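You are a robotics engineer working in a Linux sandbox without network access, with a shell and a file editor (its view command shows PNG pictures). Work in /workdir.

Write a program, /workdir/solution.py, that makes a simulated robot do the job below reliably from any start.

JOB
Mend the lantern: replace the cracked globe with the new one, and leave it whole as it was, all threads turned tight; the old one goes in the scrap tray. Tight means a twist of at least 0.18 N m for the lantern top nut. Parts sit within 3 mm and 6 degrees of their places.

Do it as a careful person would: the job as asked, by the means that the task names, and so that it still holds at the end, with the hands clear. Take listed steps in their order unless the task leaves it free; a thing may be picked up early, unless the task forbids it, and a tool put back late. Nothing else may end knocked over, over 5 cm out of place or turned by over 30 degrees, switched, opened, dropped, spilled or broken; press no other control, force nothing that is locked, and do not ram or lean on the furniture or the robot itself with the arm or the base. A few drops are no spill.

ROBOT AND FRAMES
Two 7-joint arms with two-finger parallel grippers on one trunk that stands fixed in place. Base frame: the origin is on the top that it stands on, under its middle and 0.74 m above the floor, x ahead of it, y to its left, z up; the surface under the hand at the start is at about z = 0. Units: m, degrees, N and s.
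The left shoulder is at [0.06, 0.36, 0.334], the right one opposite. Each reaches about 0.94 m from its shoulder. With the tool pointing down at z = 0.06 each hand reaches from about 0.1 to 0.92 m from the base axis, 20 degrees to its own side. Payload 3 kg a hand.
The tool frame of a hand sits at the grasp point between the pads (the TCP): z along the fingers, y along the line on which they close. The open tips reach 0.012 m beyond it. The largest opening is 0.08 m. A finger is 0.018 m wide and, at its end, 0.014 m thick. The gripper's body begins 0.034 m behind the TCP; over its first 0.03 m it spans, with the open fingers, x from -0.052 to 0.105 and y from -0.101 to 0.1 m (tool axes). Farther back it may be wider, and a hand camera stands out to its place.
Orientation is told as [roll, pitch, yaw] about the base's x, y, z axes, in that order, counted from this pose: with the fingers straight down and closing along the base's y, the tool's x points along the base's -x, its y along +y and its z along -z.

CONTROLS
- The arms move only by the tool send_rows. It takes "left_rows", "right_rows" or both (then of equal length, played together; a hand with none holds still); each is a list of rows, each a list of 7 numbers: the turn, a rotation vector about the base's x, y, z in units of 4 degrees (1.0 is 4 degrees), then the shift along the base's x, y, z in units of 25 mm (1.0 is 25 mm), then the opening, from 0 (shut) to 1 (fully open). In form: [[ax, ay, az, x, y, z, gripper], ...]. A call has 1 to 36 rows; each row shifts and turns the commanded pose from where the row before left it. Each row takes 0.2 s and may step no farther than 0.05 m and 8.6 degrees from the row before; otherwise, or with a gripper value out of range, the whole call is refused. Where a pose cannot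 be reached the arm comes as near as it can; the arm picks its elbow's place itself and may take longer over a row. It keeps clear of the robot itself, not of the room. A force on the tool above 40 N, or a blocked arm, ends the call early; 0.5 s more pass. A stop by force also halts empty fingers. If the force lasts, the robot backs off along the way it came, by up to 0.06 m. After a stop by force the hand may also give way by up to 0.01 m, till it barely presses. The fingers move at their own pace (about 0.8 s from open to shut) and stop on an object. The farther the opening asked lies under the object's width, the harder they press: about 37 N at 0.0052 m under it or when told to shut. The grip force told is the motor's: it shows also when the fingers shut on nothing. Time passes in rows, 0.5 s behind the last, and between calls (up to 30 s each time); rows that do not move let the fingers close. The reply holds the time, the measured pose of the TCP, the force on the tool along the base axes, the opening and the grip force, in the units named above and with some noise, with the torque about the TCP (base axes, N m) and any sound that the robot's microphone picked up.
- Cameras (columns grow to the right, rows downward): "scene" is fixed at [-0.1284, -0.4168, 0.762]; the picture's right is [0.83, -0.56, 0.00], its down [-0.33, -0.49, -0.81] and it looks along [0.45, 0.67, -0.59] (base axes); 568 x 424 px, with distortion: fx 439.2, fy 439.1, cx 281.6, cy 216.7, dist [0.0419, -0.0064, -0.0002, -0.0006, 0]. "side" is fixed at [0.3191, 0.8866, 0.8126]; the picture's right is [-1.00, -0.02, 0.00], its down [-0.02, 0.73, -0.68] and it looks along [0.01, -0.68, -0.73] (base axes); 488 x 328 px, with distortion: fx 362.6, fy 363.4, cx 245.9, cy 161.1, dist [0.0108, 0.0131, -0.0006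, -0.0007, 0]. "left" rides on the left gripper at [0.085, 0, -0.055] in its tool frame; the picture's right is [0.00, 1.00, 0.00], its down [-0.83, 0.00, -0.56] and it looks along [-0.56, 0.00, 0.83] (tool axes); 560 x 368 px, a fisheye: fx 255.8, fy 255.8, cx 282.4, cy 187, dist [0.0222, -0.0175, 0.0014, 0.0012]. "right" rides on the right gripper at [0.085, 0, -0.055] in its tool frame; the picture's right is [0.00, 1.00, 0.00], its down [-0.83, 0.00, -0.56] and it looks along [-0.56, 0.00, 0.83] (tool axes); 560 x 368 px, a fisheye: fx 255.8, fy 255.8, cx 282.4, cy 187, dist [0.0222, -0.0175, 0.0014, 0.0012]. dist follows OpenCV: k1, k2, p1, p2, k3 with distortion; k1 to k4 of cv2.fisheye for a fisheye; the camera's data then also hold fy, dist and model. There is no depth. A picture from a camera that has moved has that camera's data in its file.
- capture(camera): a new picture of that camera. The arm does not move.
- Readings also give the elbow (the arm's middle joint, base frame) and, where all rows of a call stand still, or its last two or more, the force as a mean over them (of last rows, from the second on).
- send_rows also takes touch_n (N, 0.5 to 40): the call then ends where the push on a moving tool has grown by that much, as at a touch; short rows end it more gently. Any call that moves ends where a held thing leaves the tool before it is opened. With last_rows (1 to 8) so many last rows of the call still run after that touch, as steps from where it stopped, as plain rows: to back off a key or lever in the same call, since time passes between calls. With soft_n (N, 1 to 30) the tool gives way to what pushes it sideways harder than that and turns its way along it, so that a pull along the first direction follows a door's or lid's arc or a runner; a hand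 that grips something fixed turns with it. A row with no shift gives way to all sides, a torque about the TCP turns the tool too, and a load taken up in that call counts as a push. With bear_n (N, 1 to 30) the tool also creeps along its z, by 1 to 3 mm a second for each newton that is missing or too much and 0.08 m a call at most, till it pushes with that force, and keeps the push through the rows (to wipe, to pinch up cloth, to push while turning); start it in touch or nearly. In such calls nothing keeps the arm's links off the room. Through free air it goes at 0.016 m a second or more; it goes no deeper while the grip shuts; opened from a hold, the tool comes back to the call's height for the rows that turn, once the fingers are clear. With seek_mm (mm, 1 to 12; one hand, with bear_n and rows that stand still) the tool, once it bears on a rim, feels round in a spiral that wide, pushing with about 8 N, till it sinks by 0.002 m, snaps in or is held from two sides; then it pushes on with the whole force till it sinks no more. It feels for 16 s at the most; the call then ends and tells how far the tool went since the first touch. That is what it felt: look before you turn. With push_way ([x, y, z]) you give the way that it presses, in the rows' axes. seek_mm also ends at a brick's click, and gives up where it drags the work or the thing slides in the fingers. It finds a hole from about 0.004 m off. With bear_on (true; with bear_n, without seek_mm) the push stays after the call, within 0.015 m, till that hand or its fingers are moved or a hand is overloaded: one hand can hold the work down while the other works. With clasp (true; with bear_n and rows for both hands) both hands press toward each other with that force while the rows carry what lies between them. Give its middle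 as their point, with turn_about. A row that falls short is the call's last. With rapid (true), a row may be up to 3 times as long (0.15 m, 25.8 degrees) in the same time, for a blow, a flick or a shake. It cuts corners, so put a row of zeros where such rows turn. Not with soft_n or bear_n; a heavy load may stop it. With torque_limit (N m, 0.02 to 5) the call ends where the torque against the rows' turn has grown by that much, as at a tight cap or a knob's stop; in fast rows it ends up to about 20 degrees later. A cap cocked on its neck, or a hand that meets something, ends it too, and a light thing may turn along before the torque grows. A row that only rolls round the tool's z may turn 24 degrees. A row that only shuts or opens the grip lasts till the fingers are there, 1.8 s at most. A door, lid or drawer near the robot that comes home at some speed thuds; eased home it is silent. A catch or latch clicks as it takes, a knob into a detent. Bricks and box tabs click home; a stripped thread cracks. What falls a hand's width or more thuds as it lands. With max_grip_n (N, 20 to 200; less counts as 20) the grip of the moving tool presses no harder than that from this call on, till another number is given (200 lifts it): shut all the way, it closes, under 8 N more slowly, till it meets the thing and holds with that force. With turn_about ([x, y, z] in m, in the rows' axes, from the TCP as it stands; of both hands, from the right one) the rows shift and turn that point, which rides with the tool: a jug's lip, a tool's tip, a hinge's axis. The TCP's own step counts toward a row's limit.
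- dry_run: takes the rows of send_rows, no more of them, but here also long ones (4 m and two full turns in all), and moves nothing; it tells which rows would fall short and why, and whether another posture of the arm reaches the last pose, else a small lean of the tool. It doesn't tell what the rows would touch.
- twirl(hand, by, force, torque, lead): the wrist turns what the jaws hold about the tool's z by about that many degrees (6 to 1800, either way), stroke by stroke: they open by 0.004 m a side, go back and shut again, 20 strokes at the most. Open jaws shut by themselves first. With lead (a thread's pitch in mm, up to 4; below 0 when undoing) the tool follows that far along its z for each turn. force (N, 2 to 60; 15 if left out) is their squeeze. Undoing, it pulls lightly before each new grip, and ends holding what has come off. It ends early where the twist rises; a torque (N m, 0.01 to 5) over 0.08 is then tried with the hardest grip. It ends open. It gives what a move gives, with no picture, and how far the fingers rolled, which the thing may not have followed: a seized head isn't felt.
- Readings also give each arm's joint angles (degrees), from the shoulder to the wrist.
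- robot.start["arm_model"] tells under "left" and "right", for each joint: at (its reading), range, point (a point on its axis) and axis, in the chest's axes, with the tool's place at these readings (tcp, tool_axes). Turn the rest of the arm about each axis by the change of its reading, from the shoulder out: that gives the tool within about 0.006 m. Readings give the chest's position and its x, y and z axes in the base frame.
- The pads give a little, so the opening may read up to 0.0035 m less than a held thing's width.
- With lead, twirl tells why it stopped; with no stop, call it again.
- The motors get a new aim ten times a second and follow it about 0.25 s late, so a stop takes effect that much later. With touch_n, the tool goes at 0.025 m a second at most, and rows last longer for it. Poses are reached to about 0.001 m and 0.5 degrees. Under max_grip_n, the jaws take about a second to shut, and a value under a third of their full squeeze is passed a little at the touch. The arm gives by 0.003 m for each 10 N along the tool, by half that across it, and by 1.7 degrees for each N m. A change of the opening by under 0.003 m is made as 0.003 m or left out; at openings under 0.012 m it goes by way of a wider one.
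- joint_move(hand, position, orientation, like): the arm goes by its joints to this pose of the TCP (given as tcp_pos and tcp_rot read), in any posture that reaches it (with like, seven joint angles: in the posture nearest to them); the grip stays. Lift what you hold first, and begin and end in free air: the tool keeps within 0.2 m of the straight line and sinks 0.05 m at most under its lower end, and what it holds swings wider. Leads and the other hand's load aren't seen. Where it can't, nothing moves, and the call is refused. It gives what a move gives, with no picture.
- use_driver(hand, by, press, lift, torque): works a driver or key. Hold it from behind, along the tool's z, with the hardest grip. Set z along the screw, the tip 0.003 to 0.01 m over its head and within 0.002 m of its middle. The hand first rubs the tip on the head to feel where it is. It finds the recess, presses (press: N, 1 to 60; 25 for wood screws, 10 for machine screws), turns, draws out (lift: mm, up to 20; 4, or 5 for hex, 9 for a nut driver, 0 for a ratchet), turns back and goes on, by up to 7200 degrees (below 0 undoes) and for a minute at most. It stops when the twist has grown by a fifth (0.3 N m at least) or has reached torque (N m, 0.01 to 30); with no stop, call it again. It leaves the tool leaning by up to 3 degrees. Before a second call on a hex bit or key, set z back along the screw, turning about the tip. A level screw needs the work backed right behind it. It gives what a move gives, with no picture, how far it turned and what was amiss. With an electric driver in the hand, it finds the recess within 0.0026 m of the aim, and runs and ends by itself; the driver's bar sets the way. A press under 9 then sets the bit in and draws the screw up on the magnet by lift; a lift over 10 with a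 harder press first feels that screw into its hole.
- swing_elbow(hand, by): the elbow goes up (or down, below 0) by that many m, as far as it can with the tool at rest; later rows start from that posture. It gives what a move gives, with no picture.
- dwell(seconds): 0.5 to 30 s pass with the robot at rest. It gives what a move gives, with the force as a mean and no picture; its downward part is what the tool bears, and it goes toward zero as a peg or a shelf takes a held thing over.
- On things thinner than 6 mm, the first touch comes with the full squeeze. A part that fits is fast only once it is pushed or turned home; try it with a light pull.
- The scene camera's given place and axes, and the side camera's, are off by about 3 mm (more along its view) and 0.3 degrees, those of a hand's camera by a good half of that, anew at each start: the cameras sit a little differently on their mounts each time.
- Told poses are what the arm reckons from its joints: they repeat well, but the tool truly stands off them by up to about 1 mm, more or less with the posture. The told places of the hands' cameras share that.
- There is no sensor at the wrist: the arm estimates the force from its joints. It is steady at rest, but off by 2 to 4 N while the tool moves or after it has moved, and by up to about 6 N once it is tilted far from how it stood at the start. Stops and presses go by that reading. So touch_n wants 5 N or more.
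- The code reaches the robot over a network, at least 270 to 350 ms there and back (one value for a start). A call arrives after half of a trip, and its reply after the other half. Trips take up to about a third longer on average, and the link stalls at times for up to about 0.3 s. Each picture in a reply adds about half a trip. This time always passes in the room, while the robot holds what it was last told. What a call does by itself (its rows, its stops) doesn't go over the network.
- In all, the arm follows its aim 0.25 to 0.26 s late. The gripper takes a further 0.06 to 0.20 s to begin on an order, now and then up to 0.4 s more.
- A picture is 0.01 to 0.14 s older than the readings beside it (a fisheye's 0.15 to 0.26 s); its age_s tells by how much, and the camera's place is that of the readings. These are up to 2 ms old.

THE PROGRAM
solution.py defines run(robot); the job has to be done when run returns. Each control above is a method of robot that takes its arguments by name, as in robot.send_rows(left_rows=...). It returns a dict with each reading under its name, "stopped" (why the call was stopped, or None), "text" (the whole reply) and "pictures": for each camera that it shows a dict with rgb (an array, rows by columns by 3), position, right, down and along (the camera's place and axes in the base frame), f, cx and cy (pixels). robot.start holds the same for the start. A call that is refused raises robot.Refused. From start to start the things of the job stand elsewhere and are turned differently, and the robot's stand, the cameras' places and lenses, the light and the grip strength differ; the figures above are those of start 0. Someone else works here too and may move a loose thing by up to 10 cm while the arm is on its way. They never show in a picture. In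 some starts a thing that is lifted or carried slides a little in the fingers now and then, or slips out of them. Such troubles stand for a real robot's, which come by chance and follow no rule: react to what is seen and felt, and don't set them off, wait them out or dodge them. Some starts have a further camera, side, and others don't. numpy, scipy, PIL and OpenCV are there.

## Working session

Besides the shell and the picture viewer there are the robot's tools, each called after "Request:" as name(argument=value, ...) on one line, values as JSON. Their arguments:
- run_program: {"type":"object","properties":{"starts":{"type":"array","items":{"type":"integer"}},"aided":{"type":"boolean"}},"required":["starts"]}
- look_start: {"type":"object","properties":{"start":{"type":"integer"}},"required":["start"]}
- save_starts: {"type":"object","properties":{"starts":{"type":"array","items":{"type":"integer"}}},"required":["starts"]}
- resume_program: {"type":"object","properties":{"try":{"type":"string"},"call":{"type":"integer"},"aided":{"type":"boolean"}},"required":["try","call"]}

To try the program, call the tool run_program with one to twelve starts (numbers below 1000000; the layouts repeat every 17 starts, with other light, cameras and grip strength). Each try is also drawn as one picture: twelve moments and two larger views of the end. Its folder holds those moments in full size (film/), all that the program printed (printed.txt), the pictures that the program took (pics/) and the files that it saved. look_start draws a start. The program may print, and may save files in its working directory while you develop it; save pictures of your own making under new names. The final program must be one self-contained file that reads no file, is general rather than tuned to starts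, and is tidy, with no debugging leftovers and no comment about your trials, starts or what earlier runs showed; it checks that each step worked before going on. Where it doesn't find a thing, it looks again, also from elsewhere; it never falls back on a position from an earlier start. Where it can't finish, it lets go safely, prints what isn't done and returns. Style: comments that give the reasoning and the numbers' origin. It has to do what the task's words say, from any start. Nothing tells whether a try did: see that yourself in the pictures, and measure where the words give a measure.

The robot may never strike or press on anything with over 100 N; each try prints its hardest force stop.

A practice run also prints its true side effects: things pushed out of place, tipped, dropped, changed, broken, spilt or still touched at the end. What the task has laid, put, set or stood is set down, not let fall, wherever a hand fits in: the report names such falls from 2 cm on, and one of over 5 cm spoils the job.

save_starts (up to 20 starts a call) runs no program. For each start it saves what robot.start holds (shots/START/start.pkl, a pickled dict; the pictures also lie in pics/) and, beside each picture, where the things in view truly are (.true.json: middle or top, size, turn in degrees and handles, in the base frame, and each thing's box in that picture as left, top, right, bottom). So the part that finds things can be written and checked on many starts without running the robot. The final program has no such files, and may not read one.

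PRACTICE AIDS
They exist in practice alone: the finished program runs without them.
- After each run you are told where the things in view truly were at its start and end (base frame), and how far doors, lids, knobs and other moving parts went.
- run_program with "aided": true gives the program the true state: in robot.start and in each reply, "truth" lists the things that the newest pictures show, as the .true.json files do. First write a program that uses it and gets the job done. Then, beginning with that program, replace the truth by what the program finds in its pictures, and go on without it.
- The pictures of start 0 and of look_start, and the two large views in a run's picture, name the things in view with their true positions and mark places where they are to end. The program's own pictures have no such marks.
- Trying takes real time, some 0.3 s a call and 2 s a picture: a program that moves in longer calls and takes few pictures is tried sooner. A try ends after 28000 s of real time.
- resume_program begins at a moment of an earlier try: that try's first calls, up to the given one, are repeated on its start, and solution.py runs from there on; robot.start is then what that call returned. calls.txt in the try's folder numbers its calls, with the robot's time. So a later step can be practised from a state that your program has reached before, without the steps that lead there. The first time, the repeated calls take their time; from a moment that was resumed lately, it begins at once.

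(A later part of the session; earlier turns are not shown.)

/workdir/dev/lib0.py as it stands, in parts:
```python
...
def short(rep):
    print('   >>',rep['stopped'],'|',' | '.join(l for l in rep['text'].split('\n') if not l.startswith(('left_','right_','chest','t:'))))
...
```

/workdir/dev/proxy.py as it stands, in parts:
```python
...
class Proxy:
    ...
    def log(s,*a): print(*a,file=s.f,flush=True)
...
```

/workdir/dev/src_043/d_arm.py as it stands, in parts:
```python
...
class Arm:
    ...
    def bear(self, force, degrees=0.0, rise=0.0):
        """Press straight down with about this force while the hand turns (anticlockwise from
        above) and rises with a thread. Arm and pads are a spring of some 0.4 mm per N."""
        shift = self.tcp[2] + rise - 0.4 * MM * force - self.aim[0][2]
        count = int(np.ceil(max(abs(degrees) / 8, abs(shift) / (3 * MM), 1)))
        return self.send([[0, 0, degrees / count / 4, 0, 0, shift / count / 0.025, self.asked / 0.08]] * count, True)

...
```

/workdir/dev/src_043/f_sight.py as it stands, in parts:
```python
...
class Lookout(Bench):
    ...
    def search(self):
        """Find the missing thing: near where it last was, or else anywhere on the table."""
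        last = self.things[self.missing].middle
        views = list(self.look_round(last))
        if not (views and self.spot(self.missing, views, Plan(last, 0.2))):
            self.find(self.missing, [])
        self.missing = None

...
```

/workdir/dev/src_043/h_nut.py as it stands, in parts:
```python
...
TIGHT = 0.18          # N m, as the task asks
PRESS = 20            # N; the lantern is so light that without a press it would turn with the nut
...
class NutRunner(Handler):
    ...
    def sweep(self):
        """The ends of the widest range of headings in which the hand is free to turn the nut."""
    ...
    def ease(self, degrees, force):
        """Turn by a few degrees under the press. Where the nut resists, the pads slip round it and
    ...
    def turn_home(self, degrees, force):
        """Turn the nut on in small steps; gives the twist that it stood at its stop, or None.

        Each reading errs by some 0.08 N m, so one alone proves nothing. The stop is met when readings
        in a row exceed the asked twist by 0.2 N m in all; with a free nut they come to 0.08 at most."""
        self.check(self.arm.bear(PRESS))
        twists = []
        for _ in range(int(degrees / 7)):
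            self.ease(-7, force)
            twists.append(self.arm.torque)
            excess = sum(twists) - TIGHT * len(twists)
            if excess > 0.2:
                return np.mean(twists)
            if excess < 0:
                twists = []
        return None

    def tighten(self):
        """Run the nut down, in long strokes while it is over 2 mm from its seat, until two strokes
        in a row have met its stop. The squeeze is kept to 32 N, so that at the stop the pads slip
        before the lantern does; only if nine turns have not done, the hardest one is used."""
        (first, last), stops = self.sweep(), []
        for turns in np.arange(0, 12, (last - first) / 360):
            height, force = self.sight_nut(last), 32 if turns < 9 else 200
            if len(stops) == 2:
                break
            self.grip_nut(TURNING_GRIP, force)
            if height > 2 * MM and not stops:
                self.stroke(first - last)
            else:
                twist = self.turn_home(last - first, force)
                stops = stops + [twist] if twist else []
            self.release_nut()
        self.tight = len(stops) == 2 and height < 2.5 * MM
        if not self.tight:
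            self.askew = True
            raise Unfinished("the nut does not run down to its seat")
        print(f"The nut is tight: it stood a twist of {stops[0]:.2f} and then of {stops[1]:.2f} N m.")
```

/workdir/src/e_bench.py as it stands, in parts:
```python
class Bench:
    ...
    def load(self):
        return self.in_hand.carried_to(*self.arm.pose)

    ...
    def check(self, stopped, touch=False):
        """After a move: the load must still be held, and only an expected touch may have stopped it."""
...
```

```bash
cd /workdir; grep -n "left the tool" runs/0[34]*/log.txt | grep -v STEP | cut -c1-260 | head -60
```

```text
runs/030_start71/log.txt:328:270 t455.1 send_rows r 10  [0.3814, 0.1566, 0.2378] [0.1, -0.1, -1.9] F [2.3, -2.5, -3.1] Mz -0.19 w 0.0 26.9 q [51, 16, 7, 112, -3, 52, 62] stopped in row 9 (right hand): the held thing left the tool; the commanded pose is now the
runs/030_start72/log.txt:462:388 t665.3 send_rows r 24  [0.2863, 0.1154, 0.1849] [-0.1, 44.9, 19.8] F [-1.8, -1.7, -1.4] Mz 0.0 w 0.0396 0.1 q [32, 31, 27, 102, 13, 86, 35] stopped in row 9 (right hand): the held thing left the tool; the commanded pose is now 
runs/030_start97/log.txt:722:588 t955.9 send_rows r 5  [0.366, 0.0444, 0.0441] [-0.1, 0.1, 98.0] F [1.3, 0.8, -1.5] Mz -0.19 w 0.0 24.2 q [67, 26, -12, 134, 14, 21, -55] stopped in row 5 (right hand): the held thing left the tool; the commanded pose is now the
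runs/031_start72/log.txt:346:300 t527.0 send_rows r 5  [0.2848, 0.1134, 0.2429] [-0.1, 0.0, -24.9] F [-0.8, 0.9, 1.0] Mz -0.16 w 0.0 18.0 q [1, 6, 64, 130, -7, 48, 94] stopped in row 5 (right hand): the held thing left the tool; the commanded pose is now the m
runs/031_start72/log.txt:427:358 t600.3 send_rows r 10  [0.2839, 0.1144, 0.2274] [-0.2, 0.0, 20.0] F [0.7, -0.1, -0.3] Mz -0.18 w 0.0 27.0 q [48, 4, 17, 130, -2, 46, 46] stopped in row 7 (right hand): the held thing left the tool; the commanded pose is now the
runs/031_start87/log.txt:485:404 t694.4 send_rows r 24  [0.218, 0.1255, 0.2179] [0.1, 45.2, 42.0] F [1.2, -0.4, -0.3] Mz -0.01 w 0.0366 0.1 q [40, 30, 29, 99, 6, 95, 27] stopped in row 14 (right hand): the held thing left the tool; the commanded pose is now th
runs/031_start87/log.txt:622:505 t860.7 send_rows r 7  [0.5359, -0.0762, 0.0645] [-0.1, 0.1, 30.5] F [0.2, -0.1, -1.7] Mz -0.04 w 0.0 27.9 q [51, 29, -18, 125, 19, 29, -13] stopped in row 1 (right hand): the held thing left the tool; the commanded pose is now 
runs/031_start87/log.txt:737:589 t980.2 send_rows r 6  [0.5578, -0.1743, 0.0535] [0.2, 0.1, 50.1] F [0.0, -0.3, -1.8] Mz 0.0 w 0.0 27.0 q [31, 27, -10, 130, 11, 24, -38] stopped in row 1 (right hand): the held thing left the tool; the commanded pose is now the
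runs/031_start96/log.txt:487:396 t631.7 send_rows r 6  [0.4155, 0.2835, 0.2013] [0.0, 15.0, 121.1] F [-0.9, 1.1, -1.0] Mz -0.01 w 0.0416 0.0 q [56, 49, 13, 64, -22, 78, -49] stopped in row 4 (right hand): the held thing left the tool; the commanded pose is now
runs/032_start204/log.txt:538:410 t642.4 send_rows r 5  [0.406, 0.0562, 0.0491] [-0.2, 0.1, 170.3] F [1.2, -0.5, -0.5] Mz 0.12 w 0.0017 0.1 q [44, 28, 6, 128, -6, 24, -116] stopped in row 4 (right hand): the held thing left the tool; the commanded pose is now 
runs/032_start212/log.txt:360:300 t500.8 send_rows r 10  [0.2811, 0.0846, 0.2377] [0.2, -0.3, -26.4] F [0.8, -1.7, 0.1] Mz -0.15 w 0.0 27.2 q [33, -2, 30, 136, 1, 46, 89] stopped in row 9 (right hand): the held thing left the tool; the commanded pose is now th
runs/032_start94/log.txt:413:355 t607.4 send_rows r 10  [0.2724, 0.0791, 0.2104] [-0.2, -0.1, 64.3] F [1.1, 0.6, -0.1] Mz -0.07 w 0.0147 0.0 q [38, 0, 26, 138, 0, 41, 0] stopped in row 4 (right hand): the held thing left the tool; the commanded pose is now the
runs/034_start214/log.txt:555:434 t689.5 send_rows r 6  [0.4768, -0.1776, 0.1554] [-0.1, 0.0, 158.6] F [1.3, 1.1, -0.5] Mz 0.08 w 0.0 0.1 q [52, 3, -28, 146, 2, 32, -137] stopped in row 4 (right hand): the held thing left the tool; the commanded pose is now th
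runs/034_start217/log.txt:374:308 t489.1 send_rows r 10  [0.2022, 0.0938, 0.2439] [-0.3, 0.0, 102.6] F [1.3, 1.4, -0.9] Mz -0.03 w 0.0 33.6 q [42, -6, 31, 139, 4, 46, -33] stopped in row 10 (right hand): the held thing left the tool; the commanded pose is now 
runs/034_start217/log.txt:427:347 t537.0 send_rows r 6  [0.5811, -0.1482, 0.056] [0.0, 0.2, -157.6] F [0.4, -0.6, -0.5] Mz 0.15 w 0.0 33.8 q [50, 33, -26, 122, 28, 30, -200] heard: thud | stopped in row 6 (right hand): the held thing left the tool; the command
runs/034_start220/log.txt:351:289 t481.0 send_rows r 11  [0.4308, -0.0274, 0.2437] [0.5, -0.1, -3.6] F [0.3, 1.5, -1.7] Mz -0.06 w 0.0 21.8 q [11, -2, 31, 135, 2, 46, 44] heard: thud | stopped in row 6 (right hand): the held thing left the tool; the commanded 
runs/034_start220/log.txt:545:433 t700.8 send_rows r 6  [0.5377, -0.1645, 0.2161] [0.0, 0.0, 52.1] F [-0.2, -0.1, -1.7] Mz -0.01 w 0.0 24.3 q [31, 4, -8, 132, 1, 44, -30] heard: thud | stopped in row 6 (right hand): the held thing left the tool; the commanded 
runs/034_start223/log.txt:616:500 t833.5 send_rows r 14  [0.3576, -0.0731, 0.2455] [-0.2, 0.0, 35.1] F [1.9, -0.3, 1.9] Mz 0.03 w 0.0 27.6 q [39, -16, 6, 150, 2, 46, 8] stopped in row 8 (right hand): the held thing left the tool; the commanded pose is now the 
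runs/035_start220/log.txt:143:103 t633.8 send_rows r 6  [0.4092, 0.2084, 0.2429] [0.0, 45.0, 103.6] F [-1.7, 0.5, -0.4] Mz 0.03 w 0.0263 0.1 q [61, 60, 16, 41, -39, 118, -36] heard: thud | stopped in row 5 (right hand): the held thing left the tool; the comman
runs/036_start223/log.txt:528:443 t720.1 send_rows r 3  [0.3352, 0.102, 0.1862] [0.0, 14.9, -150.7] F [-0.2, 0.7, 0.2] Mz -0.03 w 0.0335 0.1 q [59, 7, 0, 138, -19, 23, -133] stopped in row 3 (right hand): the held thing left the tool; the commanded pose is now
runs/036_start229/log.txt:391:323 t523.9 send_rows r 10  [0.284, 0.0694, 0.222] [0.0, 0.0, 62.4] F [-1.5, 0.2, -0.7] Mz -0.17 w 0.0 31.0 q [29, -2, 34, 138, 2, 43, -1] stopped in row 7 (right hand): the held thing left the tool; the commanded pose is now the m
runs/036_start229/log.txt:643:514 t793.7 send_rows r 5  [0.4398, -0.0198, 0.0806] [-0.4, -0.1, 107.3] F [-0.1, 0.2, -1.4] Mz 0.19 w 0.0 23.4 q [46, 20, -4, 135, 3, 24, -68] stopped in row 5 (right hand): the held thing left the tool; the commanded pose is now 
runs/036_start232/log.txt:527:427 t655.5 send_rows r 5  [0.4852, -0.2131, 0.0502] [-0.2, 0.0, 139.2] F [-0.9, 0.6, -2.0] Mz 0.08 w 0.0184 0.0 q [34, 20, -12, 145, 16, 16, -132] stopped in row 5 (right hand): the held thing left the tool; the commanded pose is 
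runs/036_start233/log.txt:538:452 t740.7 send_rows r 5  [0.4663, 0.1792, 0.0768] [0.1, 45.1, 169.6] F [-0.1, 1.3, -0.1] Mz -0.06 w 0.0607 0.1 q [48, 42, 14, 101, -78, 51, -52] stopped in row 5 (right hand): the held thing left the tool; the commanded pose is n
runs/037_start223/log.txt:670:535 t870.2 send_rows r 7  [0.484, -0.0805, 0.0441] [0.0, -0.2, 72.8] F [0.1, 0.6, 1.0] Mz -0.06 w 0.0 22.9 q [27, 26, 5, 134, -6, 20, -35] stopped in row 7 (right hand): the held thing left the tool; the commanded pose is now the 
runs/037_start223/log.txt:712:566 t908.4 send_rows r 5  [0.5001, -0.0876, 0.0374] [0.2, 0.1, -148.2] F [0.2, -1.5, 1.3] Mz -0.09 w 0.0 27.3 q [34, 28, -2, 132, 2, 20, -182] stopped in row 5 (right hand): the held thing left the tool; the commanded pose is now 
runs/041_start220/log.txt:102:74 t805.4 send_rows l 12  [0.5351, -0.1549, 0.2964] [-0.1, -0.1, 42.9] F [0.4, -0.6, -1.2] Mz 0.19 w 0.0 23.5 q [56, 30, -12, 83, 6, 68, 87] heard: thud | stopped in row 8 (left hand): the held thing left the tool; the commanded p
runs/044_start1031/log.txt:907:736 t1143.7 send_rows r 1  [0.3868, 0.1884, 0.2037] [0.1, 0.2, 64.2] F [-1.8, -1.1, 0.2] Mz -0.08 w 0.0 34.2 q [79, 25, -21, 106, 12, 52, -12] stopped in row 1 (right hand): the held thing left the tool; the commanded pose is now
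runs/045_start1017/log.txt:622:490 t809.9 send_rows r 5  [0.3351, -0.0478, 0.0561] [-0.1, 0.0, -146.1] F [0.7, -1.3, -0.4] Mz -0.33 w 0.0 33.8 q [41, 15, 6, 152, -7, 13, -160] stopped in row 5 (right hand): the held thing left the tool; the commanded pose is n
runs/045_start1017/log.txt:713:554 t897.2 send_rows r 6  [0.3511, -0.0301, 0.0451] [0.0, 0.0, -154.8] F [1.4, -0.9, -0.2] Mz -0.29 w 0.0 33.2 q [66, 20, -14, 147, 19, 15, -170] stopped in row 6 (right hand): the held thing left the tool; the commanded pose is 
runs/045_start1031/log.txt:858:707 t1094.2 send_rows r 1  [0.3841, 0.1831, 0.2004] [0.1, -0.1, 106.7] F [0.5, -2.1, 1.4] Mz 0.05 w 0.0 0.6 q [69, 23, -10, 108, 5, 50, -51] stopped in row 1 (right hand): the held thing left the tool; the commanded pose is now t
```

```bash
cd /workdir; cp -r src dev/src_045; cat > dev/t62.py <<'EOF'
# twist readings in turn_home, stroke by stroke, with how far the nut truly followed
import glob,re,ast,numpy as np,pickle
out=[]
for f in sorted(glob.glob('/workdir/runs/0[34]*/log.txt')):
    run=f.split('/')[-2]
    if run[:3]<'034': continue
    step=None; idle=[]; cur=None; last=None
    for l in open(f):
        if l.startswith('STEP'): step=l.split()[1]
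        m=re.match(r"(\d+) t\S+ (\w+) (\w) (\d+) (.*?)\[(.*?)\] \[(.*?)\] F \[(.*?)\] Mz (\S+) w (\S+) (\S+) q",l)
        if m:
            mz,w,g=float(m[9]),float(m[10]),float(m[11]); yaw=float(m[7].split(',')[2])
            if g<5: idle.append(mz)
            if step=='tighten':
                if 'max_grip_n' in m[5]: cur=dict(run=run,n=int(m[1]),T=[],g=g,before=last,yaw=yaw)
                elif cur is not None and g>5 and m[4]=='1' and abs((yaw-cur['yaw']+180)%360-180)>4:
                    cur['T'].append(mz-np.median(idle[-50:]))
                if cur is not None: cur['yaw']=yaw
        m=re.match(r"NUT (\S+) true (\S+) yaw nut (\S+) hood \S+ base (\S+) \[(.*?)\]",l)
        if m:
            last=(int(m[3])-int(m[4]),int(m[4]),np.array(ast.literal_eval(m[5])))
            if cur and cur['T'] and cur['before']:
                cur['went']=(cur['before'][0]-last[0]+30)%360-30; cur['base']=last[1]-cur['before'][1]; cur['moved']=np.linalg.norm(last[2]-cur['before'][2])*1e3; out.append(cur)
            cur=None
pickle.dump(out,open('/workdir/dev/strokes2.pkl','wb'))
def cusum(T,ref,h):
    s=0
    for i,t in enumerate(T):
        s=max(0,s+t-ref)
        if s>h: return i+1
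free=[o for o in out if len(o['T'])>25 and 7*len(o['T'])-o['went']<14]
print(len(out),len(free)); print('free mean',np.percentile([np.mean(o['T']) for o in free],[0,5,50,95,100]).round(2))
for ref in (0.1,0.11,0.12,0.14):
    print(ref,[(h,sum(cusum(o['T'],ref,h) is not None for o in free)) for h in (0.2,0.25,0.3,0.4)])
slip=sorted(out,key=lambda o:-(7*len(o['T'])-o['went']))
print(np.percentile([7*len(o['T'])-o['went'] for o in out if o not in free] if 0 else [7*len(o['T'])-o['went'] for o in slip[:len(out)-len(free)]],[50,75,90,97,100]))
for o in slip[:14]: print(o['run'],o['n'],'g',o['g'],'steps',len(o['T']),'went',o['went'],'base',o['base'],'moved %.0f'%o['moved'],np.round(o['T'][-22:],2).tolist())
EOF
python3 dev/t62.py
```

```text
172 57
free mean [-0.08 -0.04  0.    0.05  0.07]
0.1 [(0.2, 9), (0.25, 4), (0.3, 2), (0.4, 1)]
0.11 [(0.2, 4), (0.25, 3), (0.3, 1), (0.4, 0)]
0.12 [(0.2, 3), (0.25, 1), (0.3, 0), (0.4, 0)]
0.14 [(0.2, 0), (0.25, 0), (0.3, 0), (0.4, 0)]
[  8.    17.    44.8  113.88 257.  ]
045_start1017 896 g 25.3 steps 37 went 2 base -1 moved 1 [0.08, 0.2, 0.08, -0.02, -0.04, 0.08, 0.2, 0.2, 0.14, -0.08, -0.06, 0.22, 0.08, -0.01, -0.12, -0.11, 0.12, 0.04, -0.14, -0.05, -0.1, 0.36]
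045_start1017 817 g 26.4 steps 38 went 30 base -2 moved 2 [0.06, 0.24, 0.15, -0.04, -0.08, 0.15, 0.16, 0.11, 0.06, 0.04, 0.16, 0.2, 0.2, 0.03, 0.02, 0.06, 0.16, 0.1, -0.02, -0.22, 0.08, 0.34]
034_start217 734 g 26.1 steps 26 went 21 base -26 moved 10 [0.17, 0.26, 0.25, 0.13, 0.06, -0.01, 0.15, 0.2, 0.09, 0.04, -0.03, 0.11, 0.18, 0.1, 0.2, 0.21, 0.06, 0.1, 0.18, 0.01, 0.24, 0.33]
044_start1031 710 g 26.7 steps 25 went 46 base -11 moved 9 [0.02, 0.26, 0.07, 0.13, 0.31, 0.2, 0.1, 0.08, 0.1, -0.14, 0.14, 0.19, 0.18, 0.09, 0.08, 0.11, -0.02, -0.02, 0.1, 0.05, 0.04, -0.1]
045_start1031 687 g 24.7 steps 18 went 33 base -18 moved 16 [0.1, 0.04, 0.14, 0.14, 0.18, 0.18, 0.32, 0.16, 0.2, 0.08, -0.1, 0.2, 0.24, 0.2, 0.12, -0.02, 0.08, 0.28]
036_start233 1003 g 28.8 steps 12 went 4 base -4 moved 3 [0.14, 0.1, 0.05, 0.26, 0.26, 0.19, 0.04, 0.02, -0.09, 0.15, 0.33, 0.24]
045_start1031 746 g 28.5 steps 11 went 0 base -1 moved 1 [0.18, 0.17, -0.07, 0.06, 0.24, 0.22, 0.07, 0.07, 0.01, 0.34, 0.29]
045_start1031 769 g 28.5 steps 11 went 0 base -1 moved 0 [0.22, 0.16, 0.06, 0.02, 0.3, 0.16, 0.08, -0.1, -0.18, 0.28, 0.32]
034_start222 731 g 25.6 steps 11 went 1 base -6 moved 4 [0.16, -0.02, 0.15, 0.02, 0.27, 0.16, 0.2, 0.09, -0.01, 0.08, 0.39]
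034_start217 774 g 29.1 steps 10 went 2 base -3 moved 2 [0.15, 0.09, -0.01, 0.16, 0.23, 0.13, 0.09, 0.05, 0.2, 0.39]
034_start213 746 g 29.7 steps 13 went 24 base -9 moved 6 [0.03, 0.03, 0.1, 0.08, 0.13, 0.27, 0.26, 0.18, 0.07, -0.04, 0.03, 0.27, 0.35]
044_start1031 763 g 26.0 steps 7 went 1 base 0 moved 0 [0.37, 0.14, 0.07, -0.04, 0.06, 0.32, 0.3]
037_start242 827 g 32.1 steps 6 went 2 base -1 moved 0 [0.25, 0.2, 0.06, 0.22, 0.33, 0.3]
036_start227 697 g 31.1 steps 5 went 0 base -4 moved 2 [0.19, 0.07, 0.01, 0.22, 0.41]
```

```bash
cd /workdir; cat > dev/t63.py <<'EOF'
import pickle,re,numpy as np,collections
S=pickle.load(open('/workdir/dev/strokes2.pkl','rb')); by=collections.defaultdict(list)
for o in S: by[o['run']].append(o)
def cusum(T,ref,h):
    s=0
    for i,t in enumerate(T):
        s=max(0,s+t-ref)
        if s>h: return i+1
rows=[]
for run,L in by.items():
    G=[float(re.search(r" w \S+ (\S+) q",l)[1]) for l in open(f'/workdir/runs/{run}/log.txt') if "'max_grip_n': 200" in l and re.search(r" w 0\.02[3-5]",l)]
    rows.append((np.median(G),run,[o for o in L if 7*len(o['T'])-o['went']>=14 or len(o['T'])<26]))
for g,run,L in sorted(rows,key=lambda r:r[0]):
    print('%.0f'%g,run,' | '.join('g%.0f n%d slip%d base%d soft%s,%s'%(o['g'],len(o['T']),7*len(o['T'])-o['went'],o['base'],cusum(o['T'],0.12,0.3),cusum(o['T'],0.1,0.45)) for o in L))
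EOF
python3 dev/t63.py
```

```text
30 040_start220 g31 n9 slip-189 base0 softNone,None | g31 n6 slip7 base-1 soft6,6 | g31 n3 slip17 base-1 soft3,3
31 036_start220 g31 n5 slip10 base-1 soft5,5 | g31 n1 slip7 base-1 softNone,None
31 041_start220 g31 n8 slip-212 base0 softNone,None | g31 n4 slip-224 base0 softNone,None | g31 n14 slip-154 base0 softNone,None | g31 n7 slip-3 base-1 soft7,7 | g31 n2 slip13 base0 soft2,None
32 036_start230 g32 n3 slip-245 base0 softNone,None | g32 n13 slip-162 base0 softNone,None | g32 n11 slip-175 base1 softNone,None | g32 n7 slip-4 base-1 soft7,7 | g32 n1 slip5 base-7 softNone,None
32 034_start218 g32 n4 slip-1 base-1 soft4,None | g32 n2 slip13 base-1 soft2,None
32 036_start228 g32 n1 slip4 base-1 softNone,None | g32 n5 slip2 base-2 soft5,5 | g32 n3 slip21 base0 soft3,None
32 037_start238 g32 n15 slip-159 base0 softNone,None | g33 n7 slip17 base-2 soft7,7 | g32 n4 slip26 base-1 soft3,4
33 034_start221 g33 n3 slip-9 base-1 soft3,3 | g33 n2 slip10 base0 soft2,2
33 034_start219 g33 n7 slip-221 base-1 softNone,None | g33 n6 slip16 base-1 soft6,None | g33 n3 slip14 base-1 soft2,3
34 036_start225 g34 n23 slip-91 base0 softNone,None | g34 n1 slip-32 base-3 soft1,None | g34 n1 slip7 base-3 softNone,None
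35 036_start96 g35 n2 slip-257 base0 softNone,None | g35 n5 slip14 base-1 soft5,5 | g36 n1 slip3 base-1 soft1,None
35 034_start216 g35 n15 slip-147 base0 softNone,None | g35 n7 slip-1 base-1 soft7,7 | g35 n4 slip22 base-3 soft4,None
35 037_start239 g35 n9 slip28 base-3 soft9,9 | g35 n2 slip14 base-2 soft2,None
35 034_start224 g35 n3 slip13 base-1 soft3,None | g35 n4 slip13 base-1 soft4,4
35 037_start244 g34 n1 slip-5 base-1 softNone,None | g35 n2 slip10 base-3 soft2,None
36 034_start213 g30 n13 slip67 base-9 soft7,13 | g30 n4 slip27 base0 soft3,4
36 036_start226 g30 n6 slip9 base-3 soft5,6 | g30 n2 slip11 base-6 soft2,None
36 036_start232 g30 n21 slip-116 base0 softNone,None | g30 n4 slip-3 base-3 soft4,4 | g30 n2 slip13 base0 soft2,None
36 037_start241 g32 n10 slip31 base-5 soft6,9 | g29 n2 slip13 base0 soft2,None
36 037_start240 g32 n19 slip-136 base-1 softNone,None | g32 n4 slip6 base-1 soft4,4 | g31 n1 slip6 base-3 soft1,None
37 045_start1032 g29 n8 slip17 base-2 soft8,8 | g29 n4 slip24 base-2 soft4,4
37 037_start223 g28 n7 slip-202 base-1 softNone,None | g28 n8 slip14 base0 soft8,None | g28 n5 slip28 base-1 soft5,5
38 037_start237 g30 n19 slip-132 base-1 softNone,None | g29 n20 slip-112 base0 softNone,None | g29 n7 slip-43 base-3 soft7,7 | g29 n1 slip7 base-1 softNone,None
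38 037_start236 g29 n19 slip-137 base-1 softNone,None | g28 n3 slip-3 base-1 soft3,None | g29 n1 slip7 base-1 soft1,None
39 037_start235 g30 n2 slip-24 base0 softNone,None | g29 n6 slip34 base-3 soft4,5
39 034_start214 g30 n5 slip17 base-1 soft5,5 | g29 n1 slip6 base-2 softNone,None
39 036_start229 g30 n2 slip-256 base0 softNone,None | g29 n2 slip-238 base0 softNone,None | g30 n1 slip-40 base-3 softNone,None | g29 n2 slip13 base-8 soft2,2
40 036_start231 g29 n7 slip-217 base-1 softNone,None | g29 n12 slip-168 base0 softNone,None | g31 n10 slip20 base-4 soft10,10 | g32 n2 slip9 base-1 soft2,2
40 036_start227 g31 n9 slip31 base-2 soft5,8 | g31 n5 slip35 base-4 soft5,None
40 037_start234 g30 n15 slip-142 base0 softNone,None | g31 n2 slip-238 base-1 softNone,None | g30 n4 slip-224 base0 softNone,None | g30 n6 slip-25 base-1 soft6,6 | g31 n2 slip11 base-3 soft2,None
40 037_start243 g30 n2 slip-234 base0 softNone,None | g31 n1 slip-244 base-1 softNone,None | g30 n2 slip-25 base-1 soft2,None | g32 n1 slip-1 base0 softNone,None
40 045_start1015 g31 n4 slip4 base0 soft4,4 | g32 n3 slip16 base-1 soft3,3
40 034_start215 g31 n6 slip15 base-2 soft5,6 | g30 n2 slip13 base0 soft2,None
41 037_start242 g29 n10 slip34 base-1 soft4,10 | g32 n6 slip40 base-1 soft5,5
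42 036_start233 g28 n17 slip-127 base-1 softNone,None | g28 n23 slip-91 base0 softNone,None | g29 n11 slip-4 base-1 soft11,11 | g29 n12 slip80 base-4 soft6,12
43 034_start222 g26 n5 slip9 base-1 soft4,5 | g26 n11 slip76 base-6 soft11,11
43 045_start1017 g26 n38 slip236 base-2 soft13,13 | g25 n1 slip8 base0 soft1,None | g25 n37 slip257 base-1 softNone,None | g25 n3 slip21 base0 soft3,None | g42 n4 slip20 base-2 soft4,None
44 034_start217 g26 n26 slip161 base-26 soft7,8 | g29 n10 slip68 base-3 soft10,10
44 045_start1031 g25 n18 slip93 base-18 soft7,7 | g28 n11 slip77 base-1 soft11,11 | g28 n11 slip77 base-1 soft11,None
44 044_start1031 g27 n25 slip129 base-11 soft9,9 | g26 n2 slip14 base-1 soft2,None | g26 n7 slip48 base0 soft7,7
```

```bash
cd /workdir; python3 - <<'EOF'
p='src/h_nut.py'; s=open(p).read()
old=s[s.index('        Each reading errs by some 0.08 N m'):s.index('        (first, last), stops = self.sweep(), []')]
new='''        Each reading errs by some 0.08 N m, so one alone proves nothing. The stop is met when readings
        in a row exceed the asked twist by 0.2 N m in all; with a free nut they come to 0.08 at most.
        Pads that go on slipping at about half that twist would roll the nut out of the jaws and drag
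        the lantern along, so then the stroke is cut short."""
        self.check(self.arm.bear(PRESS))
        twists, slipping = [], 0.0
        for _ in range(int(degrees / 7)):
            self.ease(-7, force)
            twists.append(self.arm.torque)
            excess, slipping = sum(twists) - TIGHT * len(twists), max(slipping + twists[-1] - 0.1, 0)
            if excess > 0.2:
                return np.mean(twists)
            if slipping > 0.45:
                break
            if excess < 0:
                twists = []
        return None

    def tighten(self):
        """Run the nut down, in long strokes while it is over 2 mm from its seat, until two strokes in a
        row have met its stop. A limit of 38 N gives a squeeze of 30 to 36, with which the pads slip at the
        stop before the lantern does; only if nine turns have not done, the hardest one is used."""
'''
s=s.replace(old,new).replace("32 if turns < 9 else 200","38 if turns < 9 else 200")
open(p,'w').write(s)
EOF
python3 dev/lint.py; dev/build.sh full.py; sed -n '/def turn_home/,$p' src/h_nut.py
```

```text
    def turn_home(self, degrees, force):
        """Turn the nut on in small steps; gives the twist that it stood at its stop, or None.

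        Each reading errs by some 0.08 N m, so one alone proves nothing. The stop is met when readings
        in a row exceed the asked twist by 0.2 N m in all; with a free nut they come to 0.08 at most.
        Pads that go on slipping at about half that twist would roll the nut out of the jaws and drag
        the lantern along, so then the stroke is cut short."""
        self.check(self.arm.bear(PRESS))
        twists, slipping = [], 0.0
        for _ in range(int(degrees / 7)):
            self.ease(-7, force)
            twists.append(self.arm.torque)
            excess, slipping = sum(twists) - TIGHT * len(twists), max(slipping + twists[-1] - 0.1, 0)
            if excess > 0.2:
                return np.mean(twists)
            if slipping > 0.45:
                break
            if excess < 0:
                twists = []
        return None

    def tighten(self):
        """Run the nut down, in long strokes while it is over 2 mm from its seat, until two strokes in a
        row have met its stop. A limit of 38 N gives a squeeze of 30 to 36, with which the pads slip at the
        stop before the lantern does; only if nine turns have not done, the hardest one is used."""
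        (first, last), stops = self.sweep(), []
        for turns in np.arange(0, 12, (last - first) / 360):
            height, force = self.sight_nut(last), 38 if turns < 9 else 200
            if len(stops) == 2:
                break
            self.grip_nut(TURNING_GRIP, force)
            if height > 2 * MM and not stops:
                self.stroke(first - last)
            else:
                twist = self.turn_home(last - first, force)
                stops = stops + [twist] if twist else []
            self.release_nut()
        self.tight = len(stops) == 2 and height < 2.5 * MM
        if not self.tight:
            self.askew = True
            raise Unfinished("the nut does not run down to its seat")
        print(f"The nut is tight: it stood a twist of {stops[0]:.2f} and then of {stops[1]:.2f} N m.")
```

Request:
run_program(starts=[1031,217,1017,222,213,241], aided=true)

```text
start 1031: the program ran to its end; ended at 1259 s after 825 calls; force stops 0; side effects: none; picture: runs/046_start1031/film.png
truly, at the start (base frame, m): gas lantern base middle [0.376, 0.183, 0.099], turned -49.0 degrees; new globe middle [0.415, 0.283, 0.035], turned -75.0 degrees; lantern hood middle [0.376, 0.183, 0.174], turned -49.0 degrees; lantern top nut middle [0.376, 0.183, 0.193], turned -49.0 degrees; cracked globe middle [0.376, 0.183, 0.112], turned -49.0 degrees; scrap tray top [0.32, -0.06, 0.004], turned -90.0 degrees; scrap tray middle [0.32, -0.06, 0.015], turned -90.0 degrees; leaflet middle [0.623, 0.269, 0.133], turned -85.0 degrees; potted parsley middle [0.68, -0.377, 0.121], turned -69.0 degrees
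truly, at the end (base frame, m): gas lantern base middle [0.387, 0.188, 0.099], turned -51.0 degrees; new globe middle [0.387, 0.187, 0.112], turned -83.0 degrees; vent ring middle [0.387, 0.187, 0.151], turned -3.0 degrees; lantern hood middle [0.387, 0.187, 0.174], turned -84.0 degrees; lantern top nut middle [0.387, 0.188, 0.193], turned 136.0 degrees; cracked globe middle [0.322, -0.061, 0.039], turned -144.0 degrees; scrap tray top [0.32, -0.06, 0.004], turned -90.0 degrees; leaflet middle [0.623, 0.269, 0.133], turned -85.0 degrees; scrap tray middle [0.32, -0.06, 0.015], turned -90.0 degrees
The nut is tight: it stood a twist of 0.25 and then of 0.43 N m.
Done: the lantern is whole with the new globe, and the old globe is in the tray.

start 217: the program ran to its end; ended at 1130 s after 730 calls; force stops 0; side effects: none; picture: runs/046_start217/film.png
truly, at the start (base frame, m): gas lantern base middle [0.202, 0.092, 0.099], turned -93.0 degrees; new globe middle [0.295, 0.15, 0.035], turned -65.0 degrees; vent ring middle [0.202, 0.092, 0.152], turned -93.0 degrees; lantern hood middle [0.202, 0.092, 0.174], turned -93.0 degrees; lantern top nut middle [0.202, 0.092, 0.193], turned -93.0 degrees; cracked globe middle [0.202, 0.092, 0.112], turned -93.0 degrees; scrap tray top [0.352, -0.135, 0.004], turned 110.0 degrees; leaflet middle [0.561, 0.239, 0.133], turned -70.0 degrees; leaflet middle [0.981, -0.1, 0.133], turned 90.0 degrees
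truly, at the end (base frame, m): gas lantern base middle [0.203, 0.093, 0.099], turned -94.0 degrees; new globe middle [0.203, 0.093, 0.112], turned -91.0 degrees; lantern hood middle [0.203, 0.093, 0.174], turned -92.0 degrees; lantern top nut middle [0.203, 0.093, 0.193], turned -125.0 degrees; cracked globe middle [0.351, -0.136, 0.039], turned -124.0 degrees; scrap tray top [0.352, -0.135, 0.004], turned 110.0 degrees; scrap tray middle [0.352, -0.135, 0.015], turned 110.0 degrees; leaflet middle [0.561, 0.239, 0.133], turned -70.0 degrees
Trying again: the nut slipped out of the fingers.
The nut is tight: it stood a twist of 0.34 and then of 0.38 N m.
Done: the lantern is whole with the new globe, and the old globe is in the tray.

start 1017: the program ran to its end; ended at 1286 s after 820 calls; force stops 0; side effects: none; picture: runs/046_start1017/film.png
truly, at the start (base frame, m): gas lantern base middle [0.236, 0.13, 0.099], turned -114.0 degrees; new globe middle [0.267, 0.216, 0.035], turned -122.0 degrees; vent ring middle [0.236, 0.13, 0.152], turned -114.0 degrees; lantern hood middle [0.236, 0.13, 0.174], turned -114.0 degrees; lantern top nut middle [0.236, 0.13, 0.193], turned -114.0 degrees; cracked globe middle [0.236, 0.13, 0.112], turned -114.0 degrees; scrap tray top [0.22, -0.21, 0.004], turned -90.0 degrees; leaflet middle [0.516, 0.277, 0.133], turned -98.0 degrees
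truly, at the end (base frame, m): gas lantern base middle [0.235, 0.133, 0.099], turned -113.0 degrees; new globe middle [0.235, 0.133, 0.112], turned -120.0 degrees; vent ring middle [0.235, 0.133, 0.151], turned -127.0 degrees; lantern hood middle [0.235, 0.133, 0.174], turned -158.0 degrees; lantern top nut middle [0.235, 0.133, 0.193], turned 54.0 degrees; cracked globe middle [0.223, -0.211, 0.039], turned -81.0 degrees; scrap tray top [0.22, -0.21, 0.004], turned -90.0 degrees; leaflet middle [0.516, 0.277, 0.133], turned -98.0 degrees; scrap tray middle [0.22, -0.21, 0.015], turned -90.0 degrees
The nut is tight: it stood a twist of 0.32 and then of 0.45 N m.
Done: the lantern is whole with the new globe, and the old globe is in the tray.

start 222: the program ran to its end; ended at 1209 s after 787 calls; force stops 0; side effects: none; picture: runs/046_start222/film.png
truly, at the start (base frame, m): gas lantern base middle [0.278, 0.079, 0.099], turned -42.0 degrees; new globe middle [0.123, 0.197, 0.035], turned -84.0 degrees; lantern hood middle [0.278, 0.079, 0.174], turned -42.0 degrees; lantern top nut middle [0.278, 0.079, 0.193], turned -42.0 degrees; cracked globe middle [0.278, 0.079, 0.112], turned -42.0 degrees; scrap tray top [0.27, -0.16, 0.004], turned -90.0 degrees; leaflet middle [0.607, 0.33, 0.133], turned -87.0 degrees; potted parsley middle [0.63, -0.477, 0.121], turned -69.0 degrees
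truly, at the end (base frame, m): gas lantern base middle [0.282, 0.091, 0.099], turned -42.0 degrees; new globe middle [0.283, 0.091, 0.112], turned -119.0 degrees; lantern hood middle [0.282, 0.091, 0.174], turned -34.0 degrees; lantern top nut middle [0.282, 0.091, 0.193], turned -84.0 degrees; cracked globe middle [0.269, -0.159, 0.039], turned -17.0 degrees; scrap tray top [0.27, -0.16, 0.004], turned -90.0 degrees; scrap tray middle [0.27, -0.16, 0.015], turned -90.0 degrees
The nut is tight: it stood a twist of 0.32 and then of 0.30 N m.
Done: the lantern is whole with the new globe, and the old globe is in the tray.

start 213: the program ran to its end; ended at 1364 s after 924 calls; force stops 0; side effects: none; picture: runs/046_start213/film.png
truly, at the start (base frame, m): gas lantern base middle [0.273, 0.08, 0.099], turned -138.0 degrees; new globe middle [0.383, 0.065, 0.035], turned -108.0 degrees; lantern hood middle [0.273, 0.08, 0.174], turned -138.0 degrees; lantern top nut middle [0.273, 0.08, 0.193], turned -138.0 degrees; cracked globe middle [0.273, 0.08, 0.112], turned -138.0 degrees; scrap tray top [0.255, -0.147, 0.004], turned 62.0 degrees; leaflet middle [0.62, 0.203, 0.133], turned -104.0 degrees
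truly, at the end (base frame, m): gas lantern base middle [0.291, 0.095, 0.099], turned -130.0 degrees; new globe middle [0.291, 0.095, 0.112], turned -51.0 degrees; lantern hood middle [0.291, 0.094, 0.174], turned -129.0 degrees; lantern top nut middle [0.291, 0.095, 0.193], turned -163.0 degrees; cracked globe middle [0.256, -0.148, 0.039], turned -73.0 degrees; scrap tray top [0.255, -0.147, 0.004], turned 62.0 degrees; scrap tray middle [0.255, -0.147, 0.015], turned 62.0 degrees; leaflet middle [0.62, 0.203, 0.133], turned -104.0 degrees
Trying again: the nut is not where it was.
The nut is tight: it stood a twist of 0.51 and then of 0.40 N m.
Done: the lantern is whole with the new globe, and the old globe is in the tray.

start 241: the program ran to its end; ended at 1107 s after 751 calls; force stops 0; side effects: none; picture: runs/046_start241/film.png
truly, at the start (base frame, m): gas lantern base middle [0.378, 0.156, 0.099], turned -60.0 degrees; new globe middle [0.214, 0.275, 0.035], turned -71.0 degrees; lantern hood middle [0.378, 0.156, 0.174], turned -60.0 degrees; lantern top nut middle [0.378, 0.156, 0.193], turned -60.0 degrees; cracked globe middle [0.378, 0.156, 0.112], turned -60.0 degrees; scrap tray top [0.27, -0.06, 0.004], turned -90.0 degrees; leaflet middle [0.595, 0.45, 0.133], turned -95.0 degrees
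truly, at the end (base frame, m): gas lantern base middle [0.383, 0.171, 0.099], turned -57.0 degrees; new globe middle [0.383, 0.17, 0.112], turned 20.0 degrees; lantern hood middle [0.383, 0.171, 0.174], turned -55.0 degrees; lantern top nut middle [0.383, 0.171, 0.193], turned 154.0 degrees; cracked globe middle [0.27, -0.063, 0.039], turned -80.0 degrees; scrap tray top [0.27, -0.06, 0.004], turned -90.0 degrees; scrap tray middle [0.27, -0.06, 0.015], turned -90.0 degrees; leaflet middle [0.595, 0.45, 0.133], turned -95.0 degrees
Trying again: the ring is not where it was.
The nut is tight: it stood a twist of 0.31 and then of 0.39 N m.
Done: the lantern is whole with the new globe, and the old globe is in the tray.
```

```bash
cd /workdir; python3 dev/t62.py >/dev/null; python3 dev/t63.py | grep 046_; grep "^NUT" runs/046_start213/log.txt | cut -c1-100
```

```text
36 046_start213 g36 n8 slip-211 base0 softNone,None | g36 n7 slip-227 base-1 softNone,None | g36 n5 slip14 base0 soft3,5 | g36 n1 slip4 base-3 soft1,None | g36 n2 slip10 base-1 soft2,2
36 046_start241 g36 n10 slip-197 base-1 softNone,None | g36 n20 slip-112 base0 softNone,None | g36 n4 slip-2 base-3 soft4,4 | g36 n2 slip13 base0 softNone,None
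43 046_start222 g36 n9 slip27 base-3 soft6,9 | g36 n5 slip32 base-3 soft5,5 | g36 n2 slip13 base-6 soft2,None
43 046_start1017 g36 n6 slip-206 base0 softNone,None | g39 n6 slip0 base0 soft5,6 | g34 n8 slip0 base0 soft4,8 | g37 n16 slip-113 base-1 soft16,16 | g35 n3 slip18 base-1 soft3,None | g36 n1 slip7 base1 soft1,None
44 046_start1031 g35 n9 slip20 base-1 soft8,9 | g35 n5 slip33 base0 soft4,5 | g34 n1 slip7 base-1 softNone,None | g35 n4 slip28 base-1 soft2,4 | g44 n3 slip20 base-1 soft2,3 | g44 n1 slip7 base-1 soft1,None
44 046_start217 g34 n2 slip2 base-2 soft2,2 | g35 n3 slip13 base-1 soft3,3
NUT 0.10 true -0.5 yaw nut -138 hood -138 base -138 [0.273, 0.08]
NUT 0.28 true -0.5 yaw nut -122 hood -131 base -131 [0.273, 0.081]
NUT 0.87 true 0.5 yaw nut 113 hood -122 base -123 [0.278, 0.084]
NUT 1.81 true 1.5 yaw nut 6 hood -121 base -122 [0.279, 0.084]
NUT 2.32 true 1.5 yaw nut -102 hood -120 base -121 [0.28, 0.084]
NUT 3.31 true 2.5 yaw nut 148 hood -119 base -120 [0.281, 0.084]
NUT 3.90 true 3.5 yaw nut 39 hood -118 base -120 [0.281, 0.084]
NUT 4.07 true 4.5 yaw nut -66 hood -118 base -119 [0.282, 0.084]
NUT 5.25 true 4.5 yaw nut -174 hood -118 base -118 [0.283, 0.084]
NUT 5.84 true 5.5 yaw nut 76 hood -117 base -118 [0.284, 0.084]
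NUT 5.71 true 5.5 yaw nut -30 hood -117 base -117 [0.284, 0.084]
NUT 5.79 true 5.5 yaw nut -137 hood -116 base -117 [0.285, 0.084]
NUT 6.54 true 5.5 yaw nut -134 hood -115 base -117 [0.285, 0.084]
NUT 5.36 true 5.5 yaw nut -44 hood -116 base -118 [0.285, 0.085]
NUT 4.58 true 4.5 yaw nut 46 hood -118 base -119 [0.286, 0.086]
NUT 3.92 true 3.5 yaw nut 136 hood -120 base -121 [0.286, 0.088]
NUT 3.24 true 2.5 yaw nut -134 hood -121 base -123 [0.286, 0.09]
NUT 1.82 true 2.5 yaw nut -44 hood -122 base -124 [0.285, 0.091]
NUT 0.86 true 1.5 yaw nut 49 hood -123 base -124 [0.286, 0.092]
NUT 0.54 true 0.5 yaw nut 146 hood -123 base -125 [0.287, 0.093]
NUT -0.44 true -0.5 yaw nut -131 hood -124 base -126 [0.288, 0.094]
NUT -0.46 true -0.5 yaw nut -152 hood -124 base -126 [0.289, 0.094]
NUT -0.28 true -0.5 yaw nut -158 hood -128 base -129 [0.29, 0.096]
NUT 0.03 true -0.5 yaw nut -163 hood -129 base -130 [0.291, 0.095]
```

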